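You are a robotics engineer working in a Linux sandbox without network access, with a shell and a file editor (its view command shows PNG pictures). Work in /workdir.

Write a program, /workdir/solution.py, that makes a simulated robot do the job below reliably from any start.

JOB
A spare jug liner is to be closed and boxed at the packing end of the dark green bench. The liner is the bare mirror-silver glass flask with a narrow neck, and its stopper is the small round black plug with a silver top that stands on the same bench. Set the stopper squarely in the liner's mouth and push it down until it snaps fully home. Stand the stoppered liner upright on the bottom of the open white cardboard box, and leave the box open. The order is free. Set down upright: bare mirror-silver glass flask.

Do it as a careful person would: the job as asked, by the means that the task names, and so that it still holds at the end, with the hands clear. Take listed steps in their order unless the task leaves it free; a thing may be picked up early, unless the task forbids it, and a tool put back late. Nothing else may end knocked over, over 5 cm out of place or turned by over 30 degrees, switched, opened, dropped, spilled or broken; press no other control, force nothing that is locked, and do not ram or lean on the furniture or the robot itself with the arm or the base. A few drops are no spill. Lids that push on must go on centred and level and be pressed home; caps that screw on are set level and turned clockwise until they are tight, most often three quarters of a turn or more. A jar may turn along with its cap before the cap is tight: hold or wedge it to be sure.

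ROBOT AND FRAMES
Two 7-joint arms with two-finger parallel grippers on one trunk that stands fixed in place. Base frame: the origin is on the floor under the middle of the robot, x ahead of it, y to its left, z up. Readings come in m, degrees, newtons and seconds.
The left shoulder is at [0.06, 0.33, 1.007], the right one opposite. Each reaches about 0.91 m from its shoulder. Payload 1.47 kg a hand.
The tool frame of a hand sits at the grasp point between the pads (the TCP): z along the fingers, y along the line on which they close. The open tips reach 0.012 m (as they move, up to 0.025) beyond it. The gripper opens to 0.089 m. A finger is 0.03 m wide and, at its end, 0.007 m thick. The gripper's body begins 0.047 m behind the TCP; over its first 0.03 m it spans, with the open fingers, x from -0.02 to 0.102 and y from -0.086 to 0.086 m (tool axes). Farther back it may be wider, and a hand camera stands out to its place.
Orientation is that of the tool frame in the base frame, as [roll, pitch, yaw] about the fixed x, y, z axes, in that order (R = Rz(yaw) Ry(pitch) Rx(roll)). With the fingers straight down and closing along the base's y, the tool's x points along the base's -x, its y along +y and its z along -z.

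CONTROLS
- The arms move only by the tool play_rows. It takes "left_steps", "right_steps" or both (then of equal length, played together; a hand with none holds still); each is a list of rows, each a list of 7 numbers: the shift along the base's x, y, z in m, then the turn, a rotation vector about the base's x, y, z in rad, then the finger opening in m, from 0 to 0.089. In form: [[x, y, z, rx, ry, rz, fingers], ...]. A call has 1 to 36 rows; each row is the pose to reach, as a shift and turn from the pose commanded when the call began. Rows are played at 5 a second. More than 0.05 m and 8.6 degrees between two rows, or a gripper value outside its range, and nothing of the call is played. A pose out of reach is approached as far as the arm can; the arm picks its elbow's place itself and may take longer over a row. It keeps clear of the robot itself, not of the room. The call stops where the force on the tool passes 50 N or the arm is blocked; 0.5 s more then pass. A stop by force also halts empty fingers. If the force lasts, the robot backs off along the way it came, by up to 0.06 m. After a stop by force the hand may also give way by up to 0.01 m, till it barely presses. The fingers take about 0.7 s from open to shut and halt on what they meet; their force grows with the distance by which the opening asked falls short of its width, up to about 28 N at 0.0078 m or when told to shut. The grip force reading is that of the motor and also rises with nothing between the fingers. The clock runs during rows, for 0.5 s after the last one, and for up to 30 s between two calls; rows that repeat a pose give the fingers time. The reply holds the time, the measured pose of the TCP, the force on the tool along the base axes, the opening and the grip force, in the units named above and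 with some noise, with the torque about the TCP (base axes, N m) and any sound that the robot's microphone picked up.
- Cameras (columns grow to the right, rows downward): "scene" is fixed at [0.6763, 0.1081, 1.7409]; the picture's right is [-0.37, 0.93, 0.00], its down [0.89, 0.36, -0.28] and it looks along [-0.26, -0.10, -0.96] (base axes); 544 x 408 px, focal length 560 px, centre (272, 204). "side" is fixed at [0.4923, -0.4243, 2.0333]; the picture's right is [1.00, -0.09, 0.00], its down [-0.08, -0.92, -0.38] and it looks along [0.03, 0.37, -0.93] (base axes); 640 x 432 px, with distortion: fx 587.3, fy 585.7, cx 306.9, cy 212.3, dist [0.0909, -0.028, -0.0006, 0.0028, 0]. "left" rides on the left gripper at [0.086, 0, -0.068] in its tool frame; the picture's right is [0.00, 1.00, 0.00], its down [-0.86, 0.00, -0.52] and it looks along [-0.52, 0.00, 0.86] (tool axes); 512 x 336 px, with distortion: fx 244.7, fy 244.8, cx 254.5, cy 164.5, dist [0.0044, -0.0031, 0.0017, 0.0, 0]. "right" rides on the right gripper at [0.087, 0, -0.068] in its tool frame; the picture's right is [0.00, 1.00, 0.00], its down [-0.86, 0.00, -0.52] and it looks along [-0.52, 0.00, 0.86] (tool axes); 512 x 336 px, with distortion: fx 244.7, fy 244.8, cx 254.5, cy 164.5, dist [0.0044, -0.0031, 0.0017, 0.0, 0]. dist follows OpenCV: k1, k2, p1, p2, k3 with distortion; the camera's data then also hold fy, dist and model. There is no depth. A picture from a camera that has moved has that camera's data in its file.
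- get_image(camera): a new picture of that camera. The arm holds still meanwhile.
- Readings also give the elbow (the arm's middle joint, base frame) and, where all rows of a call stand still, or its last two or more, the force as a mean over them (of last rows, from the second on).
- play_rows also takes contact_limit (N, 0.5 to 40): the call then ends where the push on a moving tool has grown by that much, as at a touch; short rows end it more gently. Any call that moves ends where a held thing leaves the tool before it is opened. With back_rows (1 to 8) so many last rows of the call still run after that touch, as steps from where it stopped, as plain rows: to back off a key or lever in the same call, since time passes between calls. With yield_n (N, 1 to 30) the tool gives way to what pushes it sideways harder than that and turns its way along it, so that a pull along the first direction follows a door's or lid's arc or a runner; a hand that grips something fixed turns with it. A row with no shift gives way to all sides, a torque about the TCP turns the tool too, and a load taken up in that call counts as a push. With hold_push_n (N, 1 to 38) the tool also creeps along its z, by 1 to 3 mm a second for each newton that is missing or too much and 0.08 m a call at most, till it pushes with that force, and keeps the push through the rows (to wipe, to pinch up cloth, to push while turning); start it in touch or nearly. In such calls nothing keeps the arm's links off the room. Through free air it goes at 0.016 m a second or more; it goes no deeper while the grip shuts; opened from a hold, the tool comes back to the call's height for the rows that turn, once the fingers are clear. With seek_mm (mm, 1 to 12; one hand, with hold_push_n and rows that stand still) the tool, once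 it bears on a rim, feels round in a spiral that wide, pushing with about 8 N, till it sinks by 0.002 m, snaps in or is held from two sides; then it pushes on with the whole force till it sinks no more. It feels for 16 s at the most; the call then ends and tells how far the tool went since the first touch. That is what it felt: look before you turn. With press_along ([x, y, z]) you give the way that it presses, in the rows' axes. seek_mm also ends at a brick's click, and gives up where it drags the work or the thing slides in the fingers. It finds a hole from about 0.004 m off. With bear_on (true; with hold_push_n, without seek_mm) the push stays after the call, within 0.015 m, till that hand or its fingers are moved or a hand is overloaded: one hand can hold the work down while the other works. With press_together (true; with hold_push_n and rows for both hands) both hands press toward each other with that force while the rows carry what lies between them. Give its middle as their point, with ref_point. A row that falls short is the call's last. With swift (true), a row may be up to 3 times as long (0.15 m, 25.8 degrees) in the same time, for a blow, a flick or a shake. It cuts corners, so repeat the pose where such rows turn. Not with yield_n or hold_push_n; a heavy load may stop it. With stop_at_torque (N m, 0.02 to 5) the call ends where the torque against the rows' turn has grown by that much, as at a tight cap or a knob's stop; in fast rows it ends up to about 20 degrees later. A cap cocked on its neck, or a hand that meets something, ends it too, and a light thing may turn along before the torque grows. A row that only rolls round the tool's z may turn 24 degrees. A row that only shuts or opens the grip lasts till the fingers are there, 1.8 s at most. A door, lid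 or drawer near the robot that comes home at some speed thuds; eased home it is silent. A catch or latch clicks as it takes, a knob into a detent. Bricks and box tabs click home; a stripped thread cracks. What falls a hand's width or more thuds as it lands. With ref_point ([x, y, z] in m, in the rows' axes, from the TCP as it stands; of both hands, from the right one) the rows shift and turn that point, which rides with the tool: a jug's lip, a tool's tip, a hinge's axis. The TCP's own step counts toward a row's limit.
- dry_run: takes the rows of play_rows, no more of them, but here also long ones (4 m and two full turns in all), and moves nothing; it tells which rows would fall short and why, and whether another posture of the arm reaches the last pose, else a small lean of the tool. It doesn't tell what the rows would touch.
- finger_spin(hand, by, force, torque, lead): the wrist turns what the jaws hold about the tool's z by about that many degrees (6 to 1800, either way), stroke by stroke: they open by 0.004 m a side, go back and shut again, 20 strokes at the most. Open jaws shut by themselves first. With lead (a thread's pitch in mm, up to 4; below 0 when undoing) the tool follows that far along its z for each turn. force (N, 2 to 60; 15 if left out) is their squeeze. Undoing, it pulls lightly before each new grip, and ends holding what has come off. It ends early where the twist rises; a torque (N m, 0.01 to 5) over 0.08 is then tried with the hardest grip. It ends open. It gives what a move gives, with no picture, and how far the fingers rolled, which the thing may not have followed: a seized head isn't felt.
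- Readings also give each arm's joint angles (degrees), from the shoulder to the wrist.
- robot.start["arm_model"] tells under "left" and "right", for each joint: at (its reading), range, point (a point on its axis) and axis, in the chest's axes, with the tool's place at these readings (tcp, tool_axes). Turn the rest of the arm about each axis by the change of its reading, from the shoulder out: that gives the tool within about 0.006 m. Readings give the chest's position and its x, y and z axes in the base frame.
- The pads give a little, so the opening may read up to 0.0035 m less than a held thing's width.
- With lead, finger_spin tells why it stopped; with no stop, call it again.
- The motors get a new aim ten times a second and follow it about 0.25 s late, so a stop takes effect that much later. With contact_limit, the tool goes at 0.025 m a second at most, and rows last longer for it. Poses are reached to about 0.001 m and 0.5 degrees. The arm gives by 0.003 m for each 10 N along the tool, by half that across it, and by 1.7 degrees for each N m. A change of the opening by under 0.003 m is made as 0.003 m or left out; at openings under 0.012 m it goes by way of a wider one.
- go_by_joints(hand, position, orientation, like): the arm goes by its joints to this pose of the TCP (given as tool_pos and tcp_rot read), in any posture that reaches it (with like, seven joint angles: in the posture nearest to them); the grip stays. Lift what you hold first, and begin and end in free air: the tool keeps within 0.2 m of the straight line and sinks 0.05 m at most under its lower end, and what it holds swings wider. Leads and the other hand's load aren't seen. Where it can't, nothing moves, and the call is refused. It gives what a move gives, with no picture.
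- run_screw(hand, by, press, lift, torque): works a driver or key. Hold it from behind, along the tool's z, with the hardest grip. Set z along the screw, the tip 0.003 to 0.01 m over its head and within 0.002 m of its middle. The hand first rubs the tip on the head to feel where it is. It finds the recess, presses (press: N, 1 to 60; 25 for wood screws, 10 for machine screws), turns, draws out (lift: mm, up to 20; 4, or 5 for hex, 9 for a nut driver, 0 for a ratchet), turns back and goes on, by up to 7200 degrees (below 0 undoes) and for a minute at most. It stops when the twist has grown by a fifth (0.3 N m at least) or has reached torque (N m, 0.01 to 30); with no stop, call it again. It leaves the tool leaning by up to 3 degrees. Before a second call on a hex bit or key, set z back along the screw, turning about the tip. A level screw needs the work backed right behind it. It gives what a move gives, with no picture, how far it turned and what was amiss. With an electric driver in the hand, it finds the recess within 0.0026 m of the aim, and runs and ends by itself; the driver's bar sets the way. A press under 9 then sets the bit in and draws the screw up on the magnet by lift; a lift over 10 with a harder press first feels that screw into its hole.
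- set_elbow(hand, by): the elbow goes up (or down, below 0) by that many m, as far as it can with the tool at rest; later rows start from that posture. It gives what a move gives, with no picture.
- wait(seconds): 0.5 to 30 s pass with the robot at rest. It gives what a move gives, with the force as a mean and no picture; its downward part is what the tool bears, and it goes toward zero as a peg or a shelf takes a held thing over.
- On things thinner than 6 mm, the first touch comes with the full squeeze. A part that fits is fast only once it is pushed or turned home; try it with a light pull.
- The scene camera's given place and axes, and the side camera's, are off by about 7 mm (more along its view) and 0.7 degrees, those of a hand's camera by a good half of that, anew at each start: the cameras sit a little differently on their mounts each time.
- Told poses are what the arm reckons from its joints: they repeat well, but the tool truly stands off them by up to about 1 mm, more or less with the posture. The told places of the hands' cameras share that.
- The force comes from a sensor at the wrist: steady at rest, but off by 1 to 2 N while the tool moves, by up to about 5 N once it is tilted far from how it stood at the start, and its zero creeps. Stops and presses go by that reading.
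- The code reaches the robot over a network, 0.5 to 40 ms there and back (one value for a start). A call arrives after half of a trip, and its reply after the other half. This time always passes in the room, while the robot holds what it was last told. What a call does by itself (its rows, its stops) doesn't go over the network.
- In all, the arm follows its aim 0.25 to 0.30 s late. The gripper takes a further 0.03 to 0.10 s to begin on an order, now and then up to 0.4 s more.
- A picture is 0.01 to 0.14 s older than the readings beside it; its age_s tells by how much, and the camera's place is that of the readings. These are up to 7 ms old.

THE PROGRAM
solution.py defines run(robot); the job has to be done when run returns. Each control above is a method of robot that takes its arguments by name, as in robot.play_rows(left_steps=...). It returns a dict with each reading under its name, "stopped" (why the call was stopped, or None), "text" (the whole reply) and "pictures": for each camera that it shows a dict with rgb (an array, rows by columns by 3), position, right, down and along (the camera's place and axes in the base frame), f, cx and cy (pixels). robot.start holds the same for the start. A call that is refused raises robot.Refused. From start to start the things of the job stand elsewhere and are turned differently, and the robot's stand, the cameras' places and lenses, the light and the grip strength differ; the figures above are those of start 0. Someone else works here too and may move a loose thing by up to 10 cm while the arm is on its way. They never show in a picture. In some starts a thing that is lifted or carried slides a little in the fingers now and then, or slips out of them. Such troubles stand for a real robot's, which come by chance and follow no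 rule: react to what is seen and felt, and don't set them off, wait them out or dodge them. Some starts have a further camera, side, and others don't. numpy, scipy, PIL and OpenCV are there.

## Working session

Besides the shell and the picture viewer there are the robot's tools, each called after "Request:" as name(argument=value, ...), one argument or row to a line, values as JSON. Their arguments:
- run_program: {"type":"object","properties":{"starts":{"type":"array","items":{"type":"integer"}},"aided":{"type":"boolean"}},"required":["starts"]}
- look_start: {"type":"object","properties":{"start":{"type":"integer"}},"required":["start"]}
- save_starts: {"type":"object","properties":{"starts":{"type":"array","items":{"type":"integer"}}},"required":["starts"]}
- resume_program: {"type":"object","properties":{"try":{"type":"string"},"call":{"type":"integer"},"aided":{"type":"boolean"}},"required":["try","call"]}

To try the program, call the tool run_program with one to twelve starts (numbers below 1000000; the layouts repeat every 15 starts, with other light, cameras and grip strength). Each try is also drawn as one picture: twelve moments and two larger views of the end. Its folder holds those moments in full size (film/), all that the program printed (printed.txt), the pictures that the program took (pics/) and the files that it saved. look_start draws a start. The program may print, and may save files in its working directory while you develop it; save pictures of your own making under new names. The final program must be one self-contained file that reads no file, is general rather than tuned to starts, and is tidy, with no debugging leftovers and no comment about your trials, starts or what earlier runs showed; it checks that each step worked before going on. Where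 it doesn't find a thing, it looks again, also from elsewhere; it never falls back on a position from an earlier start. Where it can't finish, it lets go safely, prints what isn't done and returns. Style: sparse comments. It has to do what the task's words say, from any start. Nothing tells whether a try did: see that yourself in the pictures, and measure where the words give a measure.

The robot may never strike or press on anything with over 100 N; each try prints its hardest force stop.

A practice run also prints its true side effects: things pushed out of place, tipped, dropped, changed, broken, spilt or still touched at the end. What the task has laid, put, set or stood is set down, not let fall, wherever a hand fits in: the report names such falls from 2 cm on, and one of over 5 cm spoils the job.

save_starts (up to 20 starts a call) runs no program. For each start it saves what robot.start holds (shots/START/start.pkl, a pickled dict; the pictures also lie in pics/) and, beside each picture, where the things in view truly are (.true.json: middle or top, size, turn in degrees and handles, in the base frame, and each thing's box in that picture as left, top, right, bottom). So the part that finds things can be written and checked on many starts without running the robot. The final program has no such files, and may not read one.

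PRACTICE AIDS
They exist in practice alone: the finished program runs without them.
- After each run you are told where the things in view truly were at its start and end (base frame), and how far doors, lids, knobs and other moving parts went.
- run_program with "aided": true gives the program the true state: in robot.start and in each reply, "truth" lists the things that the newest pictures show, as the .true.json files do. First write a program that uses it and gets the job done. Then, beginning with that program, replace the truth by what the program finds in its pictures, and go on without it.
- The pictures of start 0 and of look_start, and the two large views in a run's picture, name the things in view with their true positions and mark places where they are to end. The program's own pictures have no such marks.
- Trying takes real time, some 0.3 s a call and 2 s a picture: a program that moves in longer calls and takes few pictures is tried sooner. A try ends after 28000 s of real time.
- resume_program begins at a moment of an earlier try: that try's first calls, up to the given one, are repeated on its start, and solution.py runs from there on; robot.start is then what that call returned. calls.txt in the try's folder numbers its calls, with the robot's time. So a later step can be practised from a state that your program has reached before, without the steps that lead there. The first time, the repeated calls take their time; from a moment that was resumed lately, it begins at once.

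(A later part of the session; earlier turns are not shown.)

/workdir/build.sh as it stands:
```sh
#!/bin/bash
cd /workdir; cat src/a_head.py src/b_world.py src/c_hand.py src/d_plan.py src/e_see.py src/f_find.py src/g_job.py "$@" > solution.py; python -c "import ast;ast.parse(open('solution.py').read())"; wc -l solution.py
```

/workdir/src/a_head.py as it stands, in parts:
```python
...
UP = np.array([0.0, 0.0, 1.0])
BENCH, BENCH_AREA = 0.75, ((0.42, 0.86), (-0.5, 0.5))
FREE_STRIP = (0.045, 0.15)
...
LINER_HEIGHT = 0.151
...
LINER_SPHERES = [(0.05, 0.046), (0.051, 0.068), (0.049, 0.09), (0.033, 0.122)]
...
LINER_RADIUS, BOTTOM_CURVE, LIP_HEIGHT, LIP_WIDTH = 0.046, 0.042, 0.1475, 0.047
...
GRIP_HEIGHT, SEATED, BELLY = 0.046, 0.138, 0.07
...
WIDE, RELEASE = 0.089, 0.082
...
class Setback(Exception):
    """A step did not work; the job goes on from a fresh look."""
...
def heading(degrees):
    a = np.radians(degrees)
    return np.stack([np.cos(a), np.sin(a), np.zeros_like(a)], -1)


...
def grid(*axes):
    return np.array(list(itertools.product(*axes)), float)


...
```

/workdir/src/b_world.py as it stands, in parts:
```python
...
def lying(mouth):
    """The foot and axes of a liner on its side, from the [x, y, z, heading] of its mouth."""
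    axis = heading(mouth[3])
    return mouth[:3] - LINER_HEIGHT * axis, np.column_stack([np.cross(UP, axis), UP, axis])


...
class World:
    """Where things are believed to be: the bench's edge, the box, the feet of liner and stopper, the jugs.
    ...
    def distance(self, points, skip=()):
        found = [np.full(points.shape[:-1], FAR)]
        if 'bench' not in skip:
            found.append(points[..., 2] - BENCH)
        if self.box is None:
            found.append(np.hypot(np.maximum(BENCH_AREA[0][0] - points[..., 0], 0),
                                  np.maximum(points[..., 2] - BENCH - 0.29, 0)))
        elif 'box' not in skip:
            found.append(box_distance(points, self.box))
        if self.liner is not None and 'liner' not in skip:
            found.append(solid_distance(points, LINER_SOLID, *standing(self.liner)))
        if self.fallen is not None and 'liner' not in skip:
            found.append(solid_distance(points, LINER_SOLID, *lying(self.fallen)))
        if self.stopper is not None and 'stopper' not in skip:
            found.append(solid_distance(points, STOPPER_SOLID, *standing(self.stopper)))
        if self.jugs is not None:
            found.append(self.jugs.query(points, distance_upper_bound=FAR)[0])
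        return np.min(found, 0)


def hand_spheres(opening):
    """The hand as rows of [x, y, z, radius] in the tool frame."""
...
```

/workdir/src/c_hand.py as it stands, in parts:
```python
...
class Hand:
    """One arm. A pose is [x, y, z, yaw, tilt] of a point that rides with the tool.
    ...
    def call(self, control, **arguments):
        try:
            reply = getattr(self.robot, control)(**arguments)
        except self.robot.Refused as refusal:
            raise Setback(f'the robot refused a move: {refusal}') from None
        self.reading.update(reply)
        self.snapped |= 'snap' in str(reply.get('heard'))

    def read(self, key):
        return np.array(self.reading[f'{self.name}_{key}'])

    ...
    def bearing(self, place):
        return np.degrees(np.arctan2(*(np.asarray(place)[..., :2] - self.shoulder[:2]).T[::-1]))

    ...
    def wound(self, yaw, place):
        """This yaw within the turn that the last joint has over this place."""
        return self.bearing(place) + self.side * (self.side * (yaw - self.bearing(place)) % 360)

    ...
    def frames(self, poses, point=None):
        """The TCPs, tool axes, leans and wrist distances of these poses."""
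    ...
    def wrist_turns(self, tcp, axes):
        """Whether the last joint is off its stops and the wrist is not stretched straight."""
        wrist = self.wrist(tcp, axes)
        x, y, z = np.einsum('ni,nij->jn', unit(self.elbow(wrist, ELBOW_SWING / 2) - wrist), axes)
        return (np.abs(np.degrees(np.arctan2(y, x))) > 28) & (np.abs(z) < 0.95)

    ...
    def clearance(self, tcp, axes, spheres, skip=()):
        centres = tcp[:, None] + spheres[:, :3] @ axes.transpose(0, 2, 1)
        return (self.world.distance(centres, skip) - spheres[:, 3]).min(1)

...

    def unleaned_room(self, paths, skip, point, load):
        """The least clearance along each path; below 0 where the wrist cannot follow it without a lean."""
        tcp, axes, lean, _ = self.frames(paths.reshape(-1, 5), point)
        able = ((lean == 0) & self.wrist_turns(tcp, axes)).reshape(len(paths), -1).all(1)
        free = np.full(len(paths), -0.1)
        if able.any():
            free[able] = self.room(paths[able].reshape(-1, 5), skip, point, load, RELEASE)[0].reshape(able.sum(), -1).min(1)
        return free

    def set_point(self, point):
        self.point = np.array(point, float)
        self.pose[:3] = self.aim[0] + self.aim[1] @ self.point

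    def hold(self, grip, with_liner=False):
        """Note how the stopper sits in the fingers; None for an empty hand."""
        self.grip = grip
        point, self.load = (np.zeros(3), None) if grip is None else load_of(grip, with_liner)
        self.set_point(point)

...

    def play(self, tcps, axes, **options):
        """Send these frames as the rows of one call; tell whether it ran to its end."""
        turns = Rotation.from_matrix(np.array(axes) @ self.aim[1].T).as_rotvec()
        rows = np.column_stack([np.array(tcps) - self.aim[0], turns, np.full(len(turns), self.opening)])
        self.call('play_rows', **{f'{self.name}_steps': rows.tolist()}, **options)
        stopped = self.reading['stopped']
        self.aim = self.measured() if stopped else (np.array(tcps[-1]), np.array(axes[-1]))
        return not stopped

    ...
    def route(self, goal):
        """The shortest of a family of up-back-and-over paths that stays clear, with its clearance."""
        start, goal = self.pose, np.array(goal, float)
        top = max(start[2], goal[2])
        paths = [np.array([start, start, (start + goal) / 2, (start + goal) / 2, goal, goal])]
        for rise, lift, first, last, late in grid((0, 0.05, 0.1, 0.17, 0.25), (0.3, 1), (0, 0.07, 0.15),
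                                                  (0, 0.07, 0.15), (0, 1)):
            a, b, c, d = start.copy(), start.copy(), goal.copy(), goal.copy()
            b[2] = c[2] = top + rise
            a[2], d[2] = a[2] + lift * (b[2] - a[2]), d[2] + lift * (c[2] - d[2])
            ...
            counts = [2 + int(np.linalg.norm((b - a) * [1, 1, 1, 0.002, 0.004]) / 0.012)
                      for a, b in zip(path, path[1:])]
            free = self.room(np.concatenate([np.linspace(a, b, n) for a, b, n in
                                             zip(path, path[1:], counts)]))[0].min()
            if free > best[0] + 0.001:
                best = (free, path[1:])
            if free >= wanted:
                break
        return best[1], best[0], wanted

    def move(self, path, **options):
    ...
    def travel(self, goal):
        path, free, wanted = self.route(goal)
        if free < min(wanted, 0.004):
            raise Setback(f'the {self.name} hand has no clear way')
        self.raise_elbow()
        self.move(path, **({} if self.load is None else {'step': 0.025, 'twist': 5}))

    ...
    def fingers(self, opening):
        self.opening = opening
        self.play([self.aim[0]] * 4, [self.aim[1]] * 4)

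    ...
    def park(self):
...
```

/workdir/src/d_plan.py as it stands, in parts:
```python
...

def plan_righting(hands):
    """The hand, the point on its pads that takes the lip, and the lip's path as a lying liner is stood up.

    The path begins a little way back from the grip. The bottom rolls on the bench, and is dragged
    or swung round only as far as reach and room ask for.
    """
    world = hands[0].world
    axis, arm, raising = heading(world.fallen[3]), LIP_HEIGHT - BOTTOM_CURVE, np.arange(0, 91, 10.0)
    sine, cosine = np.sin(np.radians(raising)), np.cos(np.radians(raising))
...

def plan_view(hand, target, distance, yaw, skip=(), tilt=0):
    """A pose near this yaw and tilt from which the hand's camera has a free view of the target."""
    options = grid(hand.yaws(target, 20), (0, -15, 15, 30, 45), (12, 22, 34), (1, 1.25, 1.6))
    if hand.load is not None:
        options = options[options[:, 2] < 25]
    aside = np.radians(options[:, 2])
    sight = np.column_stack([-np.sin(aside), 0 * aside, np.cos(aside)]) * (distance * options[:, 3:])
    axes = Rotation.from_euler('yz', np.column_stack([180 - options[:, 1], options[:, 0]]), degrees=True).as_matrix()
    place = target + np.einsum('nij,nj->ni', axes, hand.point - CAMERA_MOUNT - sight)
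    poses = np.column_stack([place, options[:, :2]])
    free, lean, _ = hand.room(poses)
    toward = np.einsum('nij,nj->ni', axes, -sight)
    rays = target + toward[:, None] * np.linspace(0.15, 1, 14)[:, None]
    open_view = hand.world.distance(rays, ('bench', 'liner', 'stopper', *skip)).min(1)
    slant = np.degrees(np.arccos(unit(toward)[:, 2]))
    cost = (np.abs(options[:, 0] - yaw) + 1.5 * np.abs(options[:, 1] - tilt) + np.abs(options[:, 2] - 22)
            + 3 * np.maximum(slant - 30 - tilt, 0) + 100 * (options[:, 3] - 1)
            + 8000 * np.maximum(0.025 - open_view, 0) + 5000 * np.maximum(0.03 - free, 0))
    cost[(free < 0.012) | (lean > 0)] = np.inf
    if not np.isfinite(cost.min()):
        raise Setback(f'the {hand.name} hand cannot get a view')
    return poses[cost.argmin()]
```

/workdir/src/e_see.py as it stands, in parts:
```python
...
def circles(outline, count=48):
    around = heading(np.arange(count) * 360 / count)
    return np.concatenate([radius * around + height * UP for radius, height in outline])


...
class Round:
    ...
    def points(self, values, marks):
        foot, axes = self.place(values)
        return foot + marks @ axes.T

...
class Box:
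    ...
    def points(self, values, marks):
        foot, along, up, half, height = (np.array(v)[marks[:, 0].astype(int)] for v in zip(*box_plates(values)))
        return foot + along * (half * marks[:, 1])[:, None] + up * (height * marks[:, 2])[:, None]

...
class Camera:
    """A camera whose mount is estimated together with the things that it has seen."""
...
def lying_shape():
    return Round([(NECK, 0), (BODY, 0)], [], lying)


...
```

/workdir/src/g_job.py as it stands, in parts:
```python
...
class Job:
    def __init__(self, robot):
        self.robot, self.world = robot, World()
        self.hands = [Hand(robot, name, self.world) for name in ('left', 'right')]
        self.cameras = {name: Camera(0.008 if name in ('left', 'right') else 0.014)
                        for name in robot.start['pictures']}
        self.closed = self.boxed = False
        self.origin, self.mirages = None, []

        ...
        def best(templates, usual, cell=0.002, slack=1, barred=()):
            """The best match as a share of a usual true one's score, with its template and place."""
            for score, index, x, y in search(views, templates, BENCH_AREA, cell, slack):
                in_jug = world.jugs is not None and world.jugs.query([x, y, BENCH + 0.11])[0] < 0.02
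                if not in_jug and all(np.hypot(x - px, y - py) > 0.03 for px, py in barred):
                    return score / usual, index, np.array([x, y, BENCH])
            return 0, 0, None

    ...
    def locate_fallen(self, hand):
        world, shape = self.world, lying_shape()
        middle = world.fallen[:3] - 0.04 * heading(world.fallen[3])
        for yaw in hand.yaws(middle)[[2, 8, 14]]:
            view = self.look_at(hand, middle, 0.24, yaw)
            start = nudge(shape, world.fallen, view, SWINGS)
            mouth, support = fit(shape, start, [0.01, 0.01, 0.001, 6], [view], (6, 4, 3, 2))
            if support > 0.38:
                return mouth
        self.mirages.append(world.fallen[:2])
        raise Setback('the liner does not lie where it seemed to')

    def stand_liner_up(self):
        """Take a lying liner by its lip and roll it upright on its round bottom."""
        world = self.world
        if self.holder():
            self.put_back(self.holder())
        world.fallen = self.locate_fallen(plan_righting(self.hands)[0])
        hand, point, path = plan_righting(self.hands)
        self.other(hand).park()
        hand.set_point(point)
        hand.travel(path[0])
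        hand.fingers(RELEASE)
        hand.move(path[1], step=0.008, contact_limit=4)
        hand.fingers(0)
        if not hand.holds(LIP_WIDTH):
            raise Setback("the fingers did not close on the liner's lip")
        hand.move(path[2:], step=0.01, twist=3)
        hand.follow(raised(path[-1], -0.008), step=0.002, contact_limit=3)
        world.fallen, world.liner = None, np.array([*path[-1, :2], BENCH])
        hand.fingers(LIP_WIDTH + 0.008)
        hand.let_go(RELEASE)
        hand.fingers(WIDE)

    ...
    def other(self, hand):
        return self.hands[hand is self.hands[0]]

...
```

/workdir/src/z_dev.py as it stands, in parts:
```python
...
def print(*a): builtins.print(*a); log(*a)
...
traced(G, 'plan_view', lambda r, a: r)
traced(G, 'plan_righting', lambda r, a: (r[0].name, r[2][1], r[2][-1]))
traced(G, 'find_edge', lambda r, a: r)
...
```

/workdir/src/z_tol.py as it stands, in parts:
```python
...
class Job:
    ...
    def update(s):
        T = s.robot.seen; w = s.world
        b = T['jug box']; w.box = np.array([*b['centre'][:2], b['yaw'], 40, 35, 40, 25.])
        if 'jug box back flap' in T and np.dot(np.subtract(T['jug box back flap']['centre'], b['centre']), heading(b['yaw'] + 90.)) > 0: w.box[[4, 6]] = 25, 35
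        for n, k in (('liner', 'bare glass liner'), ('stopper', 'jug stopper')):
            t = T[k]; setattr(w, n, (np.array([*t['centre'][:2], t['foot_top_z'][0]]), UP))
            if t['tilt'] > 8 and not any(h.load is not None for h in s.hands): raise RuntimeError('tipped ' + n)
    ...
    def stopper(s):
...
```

View /workdir/runs/027_start40/film.png

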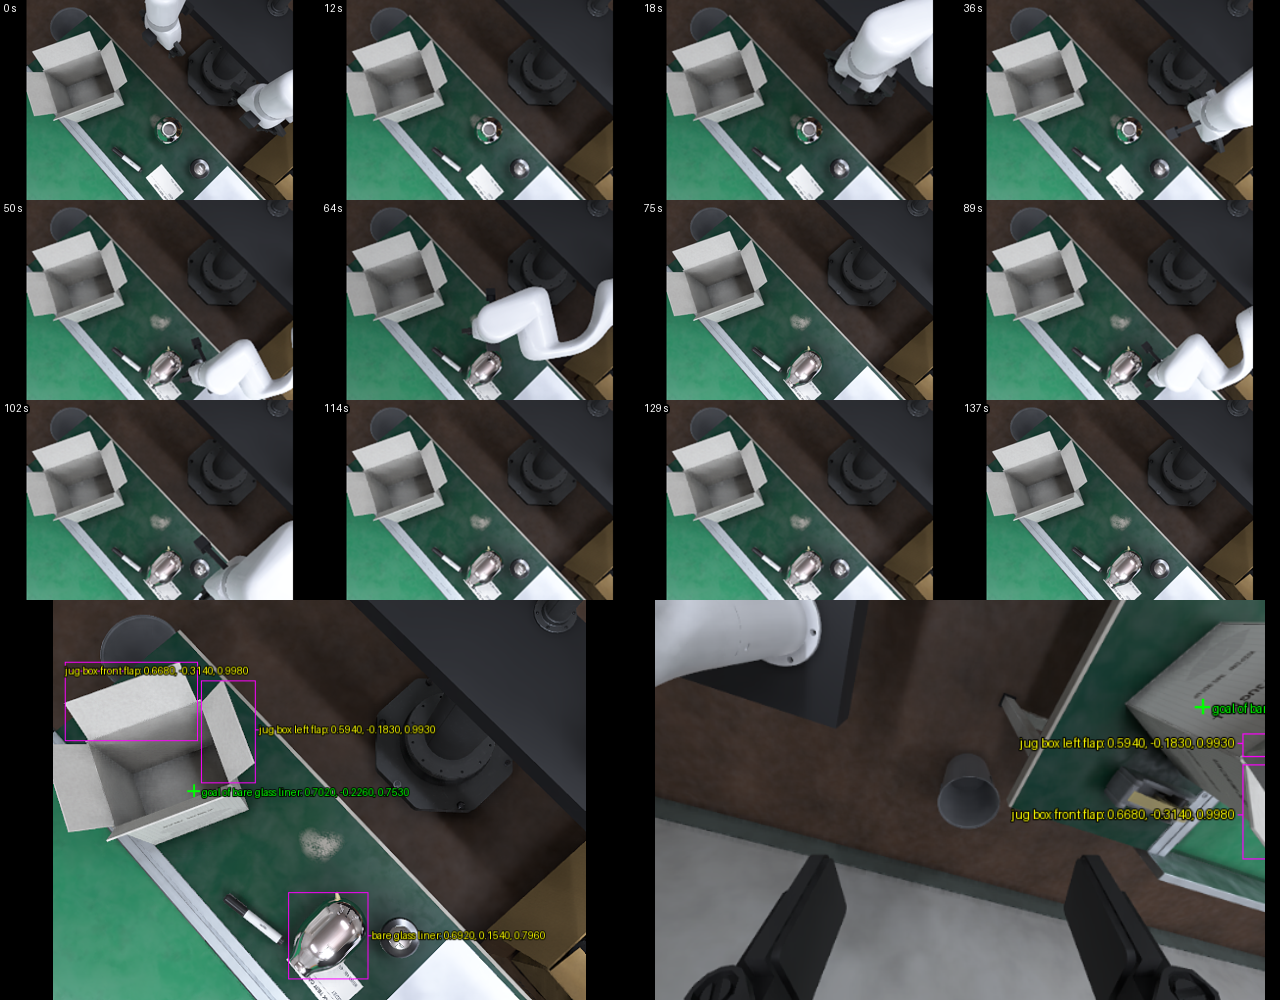

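```bash
cd /workdir; python - <<'E'
def sub(f,a,b,n=1):
    s=open(f'src/{f}.py').read(); assert s.count(a)>=1,(f,a); open(f'src/{f}.py','w').write(s.replace(a,b) if n==0 else s.replace(a,b,n))
s=open('src/d_plan.py').read()
a=s.index('def plan_righting'); b=s.index('def plan_view')
new='''def righting_paths(world):
    """Ways for a lying liner's lip as it is stood up, as rows of [x, y, z, heading, rise], and their costs.

    The bottom rolls on the bench and stays near its front. It may be dragged and swung round, early or all along.
    """
    rise = np.append(np.arange(0, 10, 2.0), np.arange(10, 91, 10))
    sine, cosine, arm = np.sin(np.radians(rise)), np.cos(np.radians(rise)), LIP_HEIGHT - BOTTOM_CURVE
    heights = (BOTTOM_CURVE + arm * sine + (LINER_RADIUS - BOTTOM_CURVE) * cosine
               + np.interp(rise, [0, 2, 10, 30, 45, 75], [0, 0.012, 0.012, 0, 0, 0.003]))
    back = LINER_HEIGHT - LIP_HEIGHT + arm * (1 - cosine)
    lips = np.append(world.fallen[:2], BENCH) - np.outer(back, heading(world.fallen[3])) + np.outer(heights, UP)
    drags = grid(np.arange(-6, 5) * 0.035, np.arange(-4, 5) * 0.04, [0], (0, -35, 35, -70, 70, -105, 105), [0])
    drags = np.concatenate([drags[:, None] * np.minimum(rise / end, 1)[:, None] for end in (70, 10)])
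    paths = np.column_stack([lips, np.full(len(rise), world.fallen[3]), rise]) + drags
    bottoms = paths[..., :3] - arm * cosine[:, None] * heading(paths[..., 3])
    astray = np.maximum(world.edge + FREE_STRIP[0] - bottoms[..., 0], bottoms[..., 0] - world.edge - FREE_STRIP[1])
    keep = (astray[:, -1] < 0) & (astray.max(1) < np.maximum(astray[:, 0], 0) + 0.005)
    paths, drags = paths[keep], drags[keep, -1]
    crowding = np.maximum(0.12 - world.distance(paths[:, -1, :3] - BELLY * UP, ('liner', 'bench')), 0)
    return paths, 0.03 * np.linalg.norm(drags[:, :3], axis=1) + 4e-5 * np.abs(drags[:, 3]) + 0.3 * crowding


def plan_righting(hands):
    """Plans to stand a lying liner up, best first: the hand, the point on its pads that takes the lip, its path.

    The path begins a little way back from the grip.
    """
    lips, costs = righting_paths(hands[0].world)
    if not len(lips):
        return []
    lips, costs, plans = lips[costs.argsort()], np.sort(costs), []
    for hand, way, slope in itertools.product(hands, (1, -1), (70, 60, 45, 30, 15, 0, -13, -26)):
        across, along = np.cos(np.radians(slope)), np.sin(np.radians(slope))
        point = np.array([0.006 * way, 0, 0.016])
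        load = np.array([[*(point + (LIP_HEIGHT - height) * np.array([way * across, 0, along])), radius]
                         for radius, height in LINER_SPHERES])
        body = hand_spheres(RELEASE)
        body = body[body[:, 3] > 0.015]
        if (spatial.distance.cdist(body[:, :3], load[:, :3]) - body[:, 3:] - load[:, 3]).min() < -0.003:
            continue
        first = lips[0, 0]
        grip = np.array([*first[:3], hand.wound(first[3] + 90 - 90 * way, first), -way * slope])
        approach = np.array([grip + [*(0.05 * (along * heading(first[3]) + across * UP)), 0, 0], grip])
        at_grip = min(hand.path_room(approach[None], point, np.append(point, 0)[None])[0], 0.012)
        if at_grip < 0.001:
            continue
        paths = grip + (lips - first) * [1, 1, 1, 1, way]
        able = np.flatnonzero(hand.frames(paths[:, -1], point)[2] == 0)
        for part in np.array_split(able, len(able) // 40 + 1):
            free = np.minimum(hand.path_room(paths[part, 1:], point, load), at_grip)
            if (free > 0.001).any():
                merit = np.where(free > 0.001, free, -1) - costs[part] - 6e-5 * abs(slope - 50)
                plans.append((merit.max(), hand, point, np.vstack([approach, paths[part[merit.argmax()], 1:]])))
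                if free.max() > min(at_grip, 0.008) - 0.001:
                    break
    return [plan[1:] for plan in sorted(plans, key=lambda plan: -plan[0])]


'''
open('src/d_plan.py','w').write(s[:a]+new+s[b:])
s=open('src/c_hand.py').read()
a=s.index('    def unleaned_room'); b=s.index('    def set_point')
s=s[:a]+'''    def path_room(self, paths, point, load):
        """The least clearance along each path with the liner; below 0 where it would pitch by leaning."""
        free = np.full(len(paths), -0.1)
        if len(paths):
            poses = paths.reshape(-1, 5)
            tcp, axes, lean, _ = self.frames(poses, point)
            pitch = lean * np.cos(np.radians(poses[:, 3] - self.bearing(poses)))
            able = ((np.abs(pitch) < 5) & (lean < 30) & self.wrist_turns(tcp, axes)).reshape(len(paths), -1).all(1)
            if able.any():
                room = self.room(paths[able].reshape(-1, 5), ('liner',), point, load, RELEASE)[0]
                free[able] = room.reshape(able.sum(), -1).min(1)
        return free

'''+s[b:]
open('src/c_hand.py','w').write(s)
sub('c_hand','''    def play(self, tcps, axes, **options):
        """Send these frames as the rows of one call; tell whether it ran to its end."""
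        turns = Rotation.from_matrix(np.array(axes) @ self.aim[1].T).as_rotvec()
        rows = np.column_stack([np.array(tcps) - self.aim[0], turns, np.full(len(turns), self.opening)])
        self.call('play_rows', **{f'{self.name}_steps': rows.tolist()}, **options)
''','''    def steps(self, tcps, axes):
        turns = Rotation.from_matrix(np.array(axes) @ self.aim[1].T).as_rotvec()
        rows = np.column_stack([np.array(tcps) - self.aim[0], turns, np.full(len(turns), self.opening)])
        return {f'{self.name}_steps': rows.tolist()}

    def reaches(self, path):
        reply = self.robot.dry_run(**self.steps(*self.frames(path)[:2]))
        return 'would fall short' not in reply['text']

    def play(self, tcps, axes, **options):
        """Send these frames as the rows of one call; tell whether it ran to its end."""
        self.call('play_rows', **self.steps(tcps, axes), **options)
''')
sub('c_hand','''        return best[1], best[0], wanted
''','''        return best[1], best[0] >= min(wanted, 0.004)
''')
sub('c_hand','''"""The shortest of a family of up-back-and-over paths that stays clear, with its clearance."""''','''"""The shortest of a family of up-back-and-over paths that keeps its distance, and whether it is clear."""''')
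sub('c_hand','''        path, free, wanted = self.route(goal)
        if free < min(wanted, 0.004):
''','''        path, clear = self.route(goal)
        if not clear:
''')
sub('b_world','''        if 'bench' not in skip:
            found.append(points[..., 2] - BENCH)
''','''        if 'bench' not in skip:
            before = 0 if self.edge is None else np.maximum(self.edge - 0.03 - points[..., 0], 0)
            found.append(points[..., 2] - BENCH + np.minimum(before, 0.08))
''')
sub('g_job','''        world.fallen = self.locate_fallen(plan_righting(self.hands)[0])
        hand, point, path = plan_righting(self.hands)
        self.other(hand).park()
        hand.set_point(point)
        hand.travel(path[0])
        hand.fingers(RELEASE)
''','''        world.fallen = self.locate_fallen(max(self.hands, key=lambda hand: hand.side * world.fallen[1]))
        hand, path = self.reach_for_lip()
        hand.fingers(RELEASE)
''')
sub('g_job','''    def stand_liner_up(self):''','''    def reach_for_lip(self):
        for hand, point, path in plan_righting(self.hands):
            self.other(hand).park()
            hand.set_point(point)
            if hand.route(path[0])[1]:
                hand.travel(path[0])
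                if hand.reaches(path[1:]):
                    return hand, path
            hand.hold(None)
        raise Setback('no hand has room to stand the liner up')

    def stand_liner_up(self):''')
sub('g_job','''        world, shape = self.world, lying_shape()
''','''        world, shape = self.world, lying_shape()
        self.other(hand).park()
''')
sub('z_dev',"lambda r, a: (r[0].name, r[2][1], r[2][-1]))","lambda r, a: [(p[0].name, p[2][1], p[2][-1]) for p in r[:3]])\ntraced(Hand, 'reaches', lambda r, a: r or SPY.last['text'])")
E
cd dev; cat > cov.py <<'E'
from ds import *
import json
class Rb: pass
np.set_printoptions(precision=2,suppress=True,linewidth=200)
rng=np.random.default_rng(int(sys.argv[1])); n=0; bad=0; T0=time.time()
while n<int(sys.argv[2]):
    s=rng.integers(15); rb=Rb(); rb.start=pickle.load(open(f'/workdir/shots/{s}/start.pkl','rb')); W=World(); H=[Hand(rb,h,W) for h in('left','right')]
    T={}
    for f in glob.glob(f'/workdir/shots/{s}/pics/*.true.json'):
        t=json.load(open(f)); T.update({x['name']:x for x in (t if isinstance(t,list) else t['things'])})
    W.box=np.array([*T['jug box']['centre'][:2],T['jug box']['yaw'],40,35,40,25]); W.stopper=np.array([*T['jug stopper']['centre'][:2],BENCH]); W.edge=W.stopper[0]-0.09
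    W.jugs=spatial.cKDTree(np.concatenate([circles([(0.07,h) for h in np.arange(0,0.21,0.03)],24)+[*(W.stopper[:2]+d),BENCH] for d in ([0.143,0.126],[0.108,0.275])]))
    c=np.array(T['bare glass liner']['centre'])*[1,1,0]+rng.uniform(0.02,0.13)*heading(rng.uniform(0,360)); phi=rng.uniform(0,360)
    mouth=np.r_[(c+0.0755*heading(phi))[:2],0.796,phi]; foot,ax=lying(mouth)
    sp=np.array([foot+h*ax[:,2] for r,h in LINER_SPHERES+[(0,0.145)]]); 
    if (W.distance(sp,('bench',))-[0.046,0.046,0.046,0.033,0.025]).min()<0 or sp[0,0]<W.edge+0.01 or sp[1,0]<W.edge+0.015: continue
    W.fallen=mouth; n+=1; t=time.time(); plans=plan_righting(H); t=time.time()-t; got=None
    for k,(h,pt,path) in enumerate(plans):
        h.pose=np.array([0.33,0.33*h.side,1.15,70*h.side,0]); h.point=pt
        if h.route(path[0])[1]: got=(k,h.name[0],path[1,3:].round(),path[-1,3:].round(),path[-1,:2]); break
    if not got or len(sys.argv)>3: print(s,mouth,'lipfree',W.distance(sp[-1],('bench','liner')).round(3),len(plans),got,round(t,1))
    bad+=not got
print('bad',bad,'of',n,time.time()-T0)
E
(python cov.py 1 20 v > c1.txt & python cov.py 2 60 > c2.txt; wait); cat c1.txt c2.txt
```

```text
7 [  0.76   0.01   0.8  341.51] lipfree 0.15 3 (0, 'r', array([-198.,  -26.]), array([-198., -116.]), array([ 0.65, -0.03])) 0.2
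7 [  0.6   -0.1    0.8  297.97] lipfree 0.137 6 (0, 'r', array([-62.,  13.]), array([-62., 103.]), array([ 0.58, -0.05])) 0.3
3 [  0.66  -0.01   0.8  271.26] lipfree 0.106 4 (0, 'l', array([271.,   0.]), array([271.,  90.]), array([0.62, 0.02])) 0.2
6 [  0.58   0.02   0.8  283.83] lipfree 0.147 9 (0, 'l', array([284.,   0.]), array([284.,  90.]), array([0.52, 0.09])) 0.3
4 [  0.56  -0.02   0.8  270.13] lipfree 0.114 6 (0, 'l', array([270.,   0.]), array([270.,  90.]), array([0.56, 0.01])) 0.2
0 [  0.76   0.09   0.8  346.2 ] lipfree 0.15 2 (0, 'l', array([166., -13.]), array([ 201., -103.]), array([0.65, 0.12])) 0.1
2 [  0.51  -0.1    0.8  220.68] lipfree 0.111 15 (0, 'l', array([221., -60.]), array([221.,  30.]), array([0.59, 0.01])) 0.4
11 [  0.45  -0.01   0.8  165.36] lipfree 0.15 15 (0, 'r', array([-15.,  70.]), array([-15., -20.]), array([ 0.59, -0.03])) 0.6
13 [  0.63  -0.14   0.8  306.95] lipfree 0.062 5 (3, 'l', array([127., -13.]), array([ 197., -103.]), array([ 0.56, -0.05])) 0.2
3 [  0.53   0.01   0.8  183.42] lipfree 0.141 18 (0, 'l', array([183., -60.]), array([218.,  30.]), array([0.6 , 0.01])) 0.7
8 [ 0.63  0.06  0.8  53.25] lipfree 0.15 14 (0, 'l', array([ 53., -45.]), array([53., 45.]), array([ 0.56, -0.03])) 0.4
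8 [ 0.63  0.05  0.8  68.98] lipfree 0.15 16 (0, 'l', array([ 69., -45.]), array([69., 45.]), array([ 0.59, -0.01])) 0.4
3 [  0.58  -0.02   0.8  169.89] lipfree 0.103 15 (0, 'l', array([170., -45.]), array([240.,  45.]), array([0.66, 0.04])) 0.6
12 [  0.57  -0.05   0.8  232.46] lipfree 0.056 1 (0, 'l', array([232.,  13.]), array([302., 103.]), array([ 0.63, -0.01])) 0.1
10 [  0.7   -0.03   0.8  346.92] lipfree 0.102 3 (0, 'r', array([-193.,  -26.]), array([-193., -116.]), array([ 0.59, -0.01])) 0.1
13 [  0.59  -0.06   0.8  152.18] lipfree 0.124 17 (0, 'r', array([-208.,  -60.]), array([-208.,   30.]), array([ 0.58, -0.03])) 0.5
2 [  0.6   -0.02   0.8  242.45] lipfree 0.115 6 (0, 'l', array([242.,   0.]), array([277.,  90.]), array([0.65, 0.08])) 0.2
13 [ 0.62 -0.03  0.8  76.2 ] lipfree 0.15 17 (0, 'l', array([ 76., -45.]), array([41., 45.]), array([ 0.6 , -0.05])) 0.5
13 [ 0.65 -0.01  0.8  59.22] lipfree 0.15 15 (0, 'l', array([ 59., -30.]), array([59., 60.]), array([ 0.53, -0.07])) 0.4
11 [ 0.6   0.06  0.8  94.5 ] lipfree 0.103 15 (0, 'l', array([ 94., -45.]), array([24., 45.]), array([ 0.61, -0.05])) 0.7
bad 0 of 20 12.984723091125488
1 [  0.62  -0.12   0.8  232.  ] lipfree 0.063 0 None 0.1
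6 [  0.58  -0.07   0.8  310.36] lipfree 0.057 0 None 0.1
6 [  0.6   -0.07   0.8  220.94] lipfree 0.056 0 None 0.1
0 [  0.55   0.18   0.8  104.14] lipfree 0.045 0 None 0.1
2 [  0.6   -0.14   0.8  317.58] lipfree 0.025 0 None 0.1
14 [ 0.68  0.15  0.8  60.74] lipfree 0.052 0 None 0.1
4 [ 0.61  0.16  0.8  92.54] lipfree 0.033 0 None 0.1
bad 7 of 60 25.21983242034912
```

```bash
cd /workdir; python - <<'E'
s=open('src/c_hand.py').read()
s=s.replace('''        reply = self.robot.dry_run(**self.steps(*self.frames(path)[:2]))
        return 'would fall short' not in reply['text']
''','''        self.call('dry_run', **self.steps(*self.frames(path)[:2]))
        return 'would fall short' not in self.reading['text']
''')
open('src/c_hand.py','w').write(s)
s=open('src/z_dev.py').read()
s=s.replace("lambda r, a: r or SPY.last['text'])","lambda r, a: (r, a[0].reading['text'][:200]))")
open('src/z_dev.py','w').write(s)
E
./build.sh src/z_dev.py
```

```text
1507 solution.py
```

Request:
run_program(
  starts=[36,40],
  aided=true,
)

```text
start 36: the program ran to its end; ended at 259 s after 136 calls; force stops 0; side effects: none; picture: runs/028_start36/film.png
truly, at the start (base frame, m): bare glass liner middle [0.6, 0.027, 0.825], turned -144.0 degrees; gift box top [0.619, -0.216, 0.753], turned -67.0 degrees; jug box front flap middle [0.533, -0.254, 0.998], turned to 35.0 degrees (shut -90.0, open 35.0); jug box left flap middle [0.572, -0.109, 0.993], turned to 40.0 degrees (shut -90.0, open 40.0); jug box back flap middle [0.7, -0.181, 1.002], turned to 25.0 degrees (shut -90.0, open 35.0); jug box middle [0.619, -0.216, 0.859], turned -67.0 degrees; jug box right flap middle [0.665, -0.323, 0.993], turned to 40.0 degrees (shut -90.0, open 40.0); jug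 stopper middle [0.55, 0.24, 0.777], turned -90.0 degrees; silicone seal ring middle [0.698, 0.381, 0.922], turned -127.0 degrees; vacuum jug middle [0.693, 0.366, 0.852], turned 70.0 degrees; vacuum jug's liner middle [0.698, 0.381, 0.844], turned -127.0 degrees; tape dispenser middle [0.67, -0.38, 0.786], turned 0.0 degrees; silicone seal ring middle [0.649, 0.528, 0.923], turned 50.0 degrees; leak test card middle [0.68, 0.2, 0.75], turned -93.0 degrees; vacuum jug middle [0.658, 0.515, 0.852], turned 125.0 degrees; marker pen middle [0.72, 0.04, 0.759], turned -80.0 degrees
truly, at the end (base frame, m): bare glass liner middle [0.621, -0.217, 0.828], turned -135.0 degrees; gift box top [0.619, -0.216, 0.753], turned -67.0 degrees; jug box front flap middle [0.533, -0.254, 0.998], turned to 35.0 degrees (shut -90.0, open 35.0); jug box left flap middle [0.572, -0.109, 0.993], turned to 40.0 degrees (shut -90.0, open 40.0); jug box right flap middle [0.665, -0.323, 0.993], turned to 40.0 degrees (shut -90.0, open 40.0); jug stopper middle [0.621, -0.217, 0.919], turned -63.0 degrees; jug box back flap middle [0.7, -0.181, 1.002], turned to 25.0 degrees (shut -90.0, open 35.0); silicone seal ring middle [0.698, 0.381, 0.922], turned -127.0 degrees; jug box middle [0.619, -0.216, 0.859], turned -67.0 degrees; silicone seal ring middle [0.649, 0.528, 0.923], turned 50.0 degrees
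truly, parts that move: jug box front flap turns from -90 (shut) to 35 (open) degrees: 35 at the start, 35 to 35 on the way, 35 at the end; jug box left flap turns from -90 (shut) to 40 (open) degrees: 40 at the start, 40 to 40 on the way, 40 at the end; jug box back flap turns from -90 (shut) to 35 (open) degrees: 25 at the start, 25 to 25 on the way, 25 at the end; jug box right flap turns from -90 (shut) to 40 (open) degrees: 40 at the start, 40 to 40 on the way, 40 at the end
Setback: a thing is not where it was seen before.
Done: the stoppered liner stands upright in the open box.

start 40: the program ran to its end; ended at 160 s after 88 calls; force stops 0; side effects: none; picture: runs/028_start40/film.png
truly, at the start (base frame, m): bare glass liner middle [0.592, 0.069, 0.825], turned -108.0 degrees; gift box top [0.702, -0.226, 0.753], turned -22.0 degrees; jug box left flap middle [0.594, -0.183, 0.993], turned to 40.0 degrees (shut -90.0, open 40.0); jug box back flap middle [0.735, -0.144, 1.002], turned to 25.0 degrees (shut -90.0, open 35.0); jug box front flap middle [0.668, -0.314, 0.998], turned to 35.0 degrees (shut -90.0, open 35.0); jug box middle [0.702, -0.226, 0.859], turned -22.0 degrees; jug stopper middle [0.6, 0.24, 0.777], turned -90.0 degrees; jug box right flap middle [0.811, -0.269, 0.993], turned to 40.0 degrees (shut -90.0, open 40.0); silicone seal ring middle [0.748, 0.381, 0.922], turned -127.0 degrees; vacuum jug middle [0.743, 0.366, 0.852], turned 70.0 degrees; vacuum jug's liner middle [0.748, 0.381, 0.844], turned -127.0 degrees; leak test card middle [0.73, 0.2, 0.75], turned -93.0 degrees
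truly, at the end (base frame, m): bare glass liner middle [0.699, -0.226, 0.828], turned 179.0 degrees; gift box top [0.702, -0.226, 0.753], turned -22.0 degrees; jug box left flap middle [0.594, -0.183, 0.993], turned to 40.0 degrees (shut -90.0, open 40.0); jug box front flap middle [0.668, -0.314, 0.998], turned to 35.0 degrees (shut -90.0, open 35.0); jug stopper middle [0.699, -0.226, 0.919], turned -165.0 degrees
truly, parts that move: jug box left flap turns from -90 (shut) to 40 (open) degrees: 40 at the start, 40 to 40 on the way, 40 at the end; jug box back flap turns from -90 (shut) to 35 (open) degrees: 25 at the start, 25 to 25 on the way, 25 at the end; jug box front flap turns from -90 (shut) to 35 (open) degrees: 35 at the start, 35 to 35 on the way, 35 at the end; jug box right flap turns from -90 (shut) to 40 (open) degrees: 40 at the start, 40 to 40 on the way, 40 at the end
Done: the stoppered liner stands upright in the open box.
```

Request:
resume_program(
  try="027_start40",
  call=27,
  aided=true,
)

```text
start 40: the program crashed; ended at 63 s after 6 calls; force stops 0; side effects: liner tipped; picture: runs/029_start40/film.png
truly, at the start (base frame, m): bare glass liner middle [0.592, 0.069, 0.825], turned -108.0 degrees; gift box top [0.702, -0.226, 0.753], turned -22.0 degrees; jug box left flap middle [0.594, -0.183, 0.993], turned to 40.0 degrees (shut -90.0, open 40.0); jug box back flap middle [0.735, -0.144, 1.002], turned to 25.0 degrees (shut -90.0, open 35.0); jug box front flap middle [0.668, -0.314, 0.998], turned to 35.0 degrees (shut -90.0, open 35.0); jug box middle [0.702, -0.226, 0.859], turned -22.0 degrees; jug stopper middle [0.6, 0.24, 0.777], turned -90.0 degrees; jug box right flap middle [0.811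, -0.269, 0.993], turned to 40.0 degrees (shut -90.0, open 40.0); silicone seal ring middle [0.748, 0.381, 0.922], turned -127.0 degrees; vacuum jug middle [0.743, 0.366, 0.852], turned 70.0 degrees; vacuum jug's liner middle [0.748, 0.381, 0.844], turned -127.0 degrees; leak test card middle [0.73, 0.2, 0.75], turned -93.0 degrees
truly, at the end (base frame, m): bare glass liner middle [0.692, 0.154, 0.796], turned -88.0 degrees; gift box top [0.702, -0.226, 0.753], turned -22.0 degrees; silicone seal ring middle [0.748, 0.381, 0.922], turned -127.0 degrees; jug box left flap middle [0.594, -0.183, 0.993], turned to 40.0 degrees (shut -90.0, open 40.0); jug box front flap middle [0.668, -0.314, 0.998], turned to 35.0 degrees (shut -90.0, open 35.0); jug stopper middle [0.6, 0.24, 0.777], turned -90.0 degrees; vacuum jug middle [0.743, 0.366, 0.852], turned 70.0 degrees; vacuum jug's liner middle [0.748, 0.381, 0.844], turned -127.0 degrees; silicone seal ring middle [0.699, 0.528, 0.923], turned 50.0 degrees; jug box back flap middle [0.735, -0.144, 1.002], turned to 25.0 degrees (shut -90.0, open 35.0); vacuum jug middle [0.708, 0.515, 0.852], turned 125.0 degrees; leak test card middle [0.741, 0.199, 0.75], turned -93.0 degrees
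truly, parts that move: jug box left flap turns from -90 (shut) to 40 (open) degrees: 40 at the start, 40 to 40 on the way, 40 at the end; jug box back flap turns from -90 (shut) to 35 (open) degrees: 25 at the start, 25 to 25 on the way, 25 at the end; jug box front flap turns from -90 (shut) to 35 (open) degrees: 35 at the start, 35 to 35 on the way, 35 at the end; jug box right flap turns from -90 (shut) to 40 (open) degrees: 40 at the start, 40 to 40 on the way, 40 at the end
Traceback (most recent call last):
  File "solution.py", line 1505, in run
    try: real_run(SPY)
         ~~~~~~~~^^^^^
  File "solution.py", line 1429, in run
    job.work()
    ~~~~~~~~^^
  File "solution.py", line 1398, in work
    self.survey()
    ~~~~~~~~~~~^^
  File "solution.py", line 1500, in limited
    old_survey(self)
    ~~~~~~~~~~^^^^^^
  File "solution.py", line 1127, in survey
    views.append(self.look_at(hand, target, 0.45, hand.bearing(target) + hand.side * (35 + aside)))
                 ~~~~~~~~~~~~^^^^^^^^^^^^^^^^^^^^^^^^^^^^^^^^^^^^^^^^^^^^^^^^^^^^^^^^^^^^^^^^^^^^^
  File "solution.py", line 1060, in look_at
    return self.look_past_load(hand)
           ~~~~~~~~~~~~~~~~~~~^^^^^^
  File "solution.py", line 1063, in look_past_load
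    view = self.look(hand.name)
  File "solution.py", line 1051, in look
    camera = self.cameras[name]
             ~~~~~~~~~~~~^^^^^^
KeyError: 'left'
```

```bash
cd /workdir; for r in runs/028_start36 runs/029_start40; do grep -n "righting\|reaches\|Setback\|call\|ODD" $r/log.txt | cut -c1-330; done
```

```text
25:ODD 28 53.3 bare glass liner [0.6, 0.027, 0.825] [0.566, 0.08, 0.804] tilt 89 yaw -144.0 -141.0 L [0.6227, 0.0392, 0.9809] [0.6231, 0.0387, 0.9816] R [0.33, -0.3297, 1.1496] [0.33, -0.3297, 1.1496] [0.242 0.375 0.326] [0.304 0.361 0.347]
26:ODD 29 55.9 bare glass liner [0.566, 0.08, 0.804] [0.551, 0.08, 0.796] tilt 90 yaw -141.0 -143.0 L [0.6231, 0.0387, 0.9816] [0.5707, 0.2571, 0.8713] R [0.33, -0.3297, 1.1496] [0.3301, -0.3296, 1.1496] [0.304 0.361 0.347] [0.309 0.347 0.355]
38:Setback: a thing is not where it was seen before.
47:   call 53 96.5 play_rows None stopped in row 15 (left hand): the force on the tool changed by as much as was asked; the commanded pose now l
51:[57] plan_righting [('right', array([  0.5892,   0.0185,   0.796 , -57.0182,   0.    ]), array([  0.5318,   0.027 ,   0.9005, -57.0182,  90.    ])), ('right', array([   0.5892,    0.0185,    0.796 , -237.0182,    0.    ]), array([   0.5318,    0.027 ,    0.9005, -237.0182,  -90.    ])), ('left', array([  0.5892,   0.0185,   0
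52:[60] reaches (True, 'every row is in reach')
53:   call 65 128.7 play_rows None stopped in row 4 (right hand): the force on the tool changed by as much as was asked; the commanded pose now l
75:   call 91 170.8 play_rows None stopped in row 10 (left hand): the force on the tool changed by as much as was asked; the commanded pose now l
77:   call 98 178.6 play_rows snap None
104:   call 128 246.5 play_rows None stopped in row 15 (right hand): the force on the tool changed by as much as was asked; the commanded pose now 
```

```bash
cd /workdir; python - <<'E'
s=open('src/g_job.py').read()
s=s.replace('''        self.cameras = {name: Camera(0.008 if name in ('left', 'right') else 0.014)
                        for name in robot.start['pictures']}
''','''        self.cameras = {name: Camera(0.008 if name in ('left', 'right') else 0.014)
                        for name in ('left', 'right', 'scene', *robot.start['pictures'])}
''')
open('src/g_job.py','w').write(s)
E
./build.sh src/z_dev.py
```

```text
1507 solution.py
```

Request:
resume_program(
  try="027_start40",
  call=27,
  aided=true,
)

```text
start 40: the program ran to its end; ended at 239 s after 99 calls; force stops 0; side effects: none; picture: runs/030_start40/film.png
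truly, at the start (base frame, m): bare glass liner middle [0.592, 0.069, 0.825], turned -108.0 degrees; gift box top [0.702, -0.226, 0.753], turned -22.0 degrees; jug box left flap middle [0.594, -0.183, 0.993], turned to 40.0 degrees (shut -90.0, open 40.0); jug box back flap middle [0.735, -0.144, 1.002], turned to 25.0 degrees (shut -90.0, open 35.0); jug box front flap middle [0.668, -0.314, 0.998], turned to 35.0 degrees (shut -90.0, open 35.0); jug box middle [0.702, -0.226, 0.859], turned -22.0 degrees; jug stopper middle [0.6, 0.24, 0.777], turned -90.0 degrees; jug box right flap middle [0.811, -0.269, 0.993], turned to 40.0 degrees (shut -90.0, open 40.0); silicone seal ring middle [0.748, 0.381, 0.922], turned -127.0 degrees; vacuum jug middle [0.743, 0.366, 0.852], turned 70.0 degrees; vacuum jug's liner middle [0.748, 0.381, 0.844], turned -127.0 degrees; leak test card middle [0.73, 0.2, 0.75], turned -93.0 degrees
truly, at the end (base frame, m): bare glass liner middle [0.701, -0.226, 0.828], turned -147.0 degrees; gift box top [0.702, -0.226, 0.753], turned -22.0 degrees; jug box left flap middle [0.594, -0.183, 0.993], turned to 40.0 degrees (shut -90.0, open 40.0); jug box front flap middle [0.668, -0.314, 0.998], turned to 35.0 degrees (shut -90.0, open 35.0); jug stopper middle [0.701, -0.226, 0.919], turned -118.0 degrees
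truly, parts that move: jug box left flap turns from -90 (shut) to 40 (open) degrees: 40 at the start, 40 to 40 on the way, 40 at the end; jug box back flap turns from -90 (shut) to 35 (open) degrees: 25 at the start, 25 to 25 on the way, 25 at the end; jug box front flap turns from -90 (shut) to 35 (open) degrees: 35 at the start, 35 to 35 on the way, 35 at the end; jug box right flap turns from -90 (shut) to 40 (open) degrees: 40 at the start, 40 to 40 on the way, 40 at the end
Done: the stoppered liner stands upright in the open box.
```

```bash
cd /workdir; for r in runs/030_start40; do grep -n "righting\|reaches\|Setback\|call\|ODD" $r/log.txt | cut -c1-330; done
```

```text
15:[18] plan_righting [('left', array([ 0.7679,  0.1634,  0.796 ,  7.2525, 13.    ]), array([  0.6283,   0.0701,   0.9005,   7.2525, 103.    ])), ('left', array([  0.7679,   0.1634,   0.796 , 187.2525, -13.    ]), array([   0.6283,    0.0301,    0.9005,  187.2525, -103.    ])), ('left', array([  0.7679,   0.1634,   0.796 , 187.2
16:[20] reaches (True, 'every row is in reach')
17:ODD 24 98.4 bare glass liner [0.691, 0.156, 0.797] [0.622, 0.071, 0.826] tilt 6 yaw -85.0 -107.0 L [0.7703, 0.1629, 0.8131] [0.6113, 0.0672, 0.9042] R [0.3305, -0.3299, 1.1499] [0.3304, -0.33, 1.1499] [ 0.081  0.003 -0.002] [ 0.079  0.002 -0.007]
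18:   call 25 99.6 play_rows None stopped in row 3 (left hand): the force on the tool changed by as much as was asked; the commanded pose now li
19:ODD 26 101.2 bare glass liner [0.622, 0.071, 0.826] [0.617, 0.073, 0.826] tilt 2 yaw -107.0 -107.0 L [0.6118, 0.0676, 0.9042] [0.6114, 0.0673, 0.9041] R [0.3305, -0.3299, 1.1499] [0.3305, -0.3299, 1.1499] [ 0.079  0.001 -0.008] [ 0.078  0.005 -0.011]
47:   call 55 150.2 play_rows None stopped in row 10 (left hand): the force on the tool changed by as much as was asked; the commanded pose now l
49:   call 62 158.3 play_rows snap None
76:   call 91 225.1 play_rows None stopped in row 16 (right hand): the force on the tool changed by as much as was asked; the commanded pose now 
```

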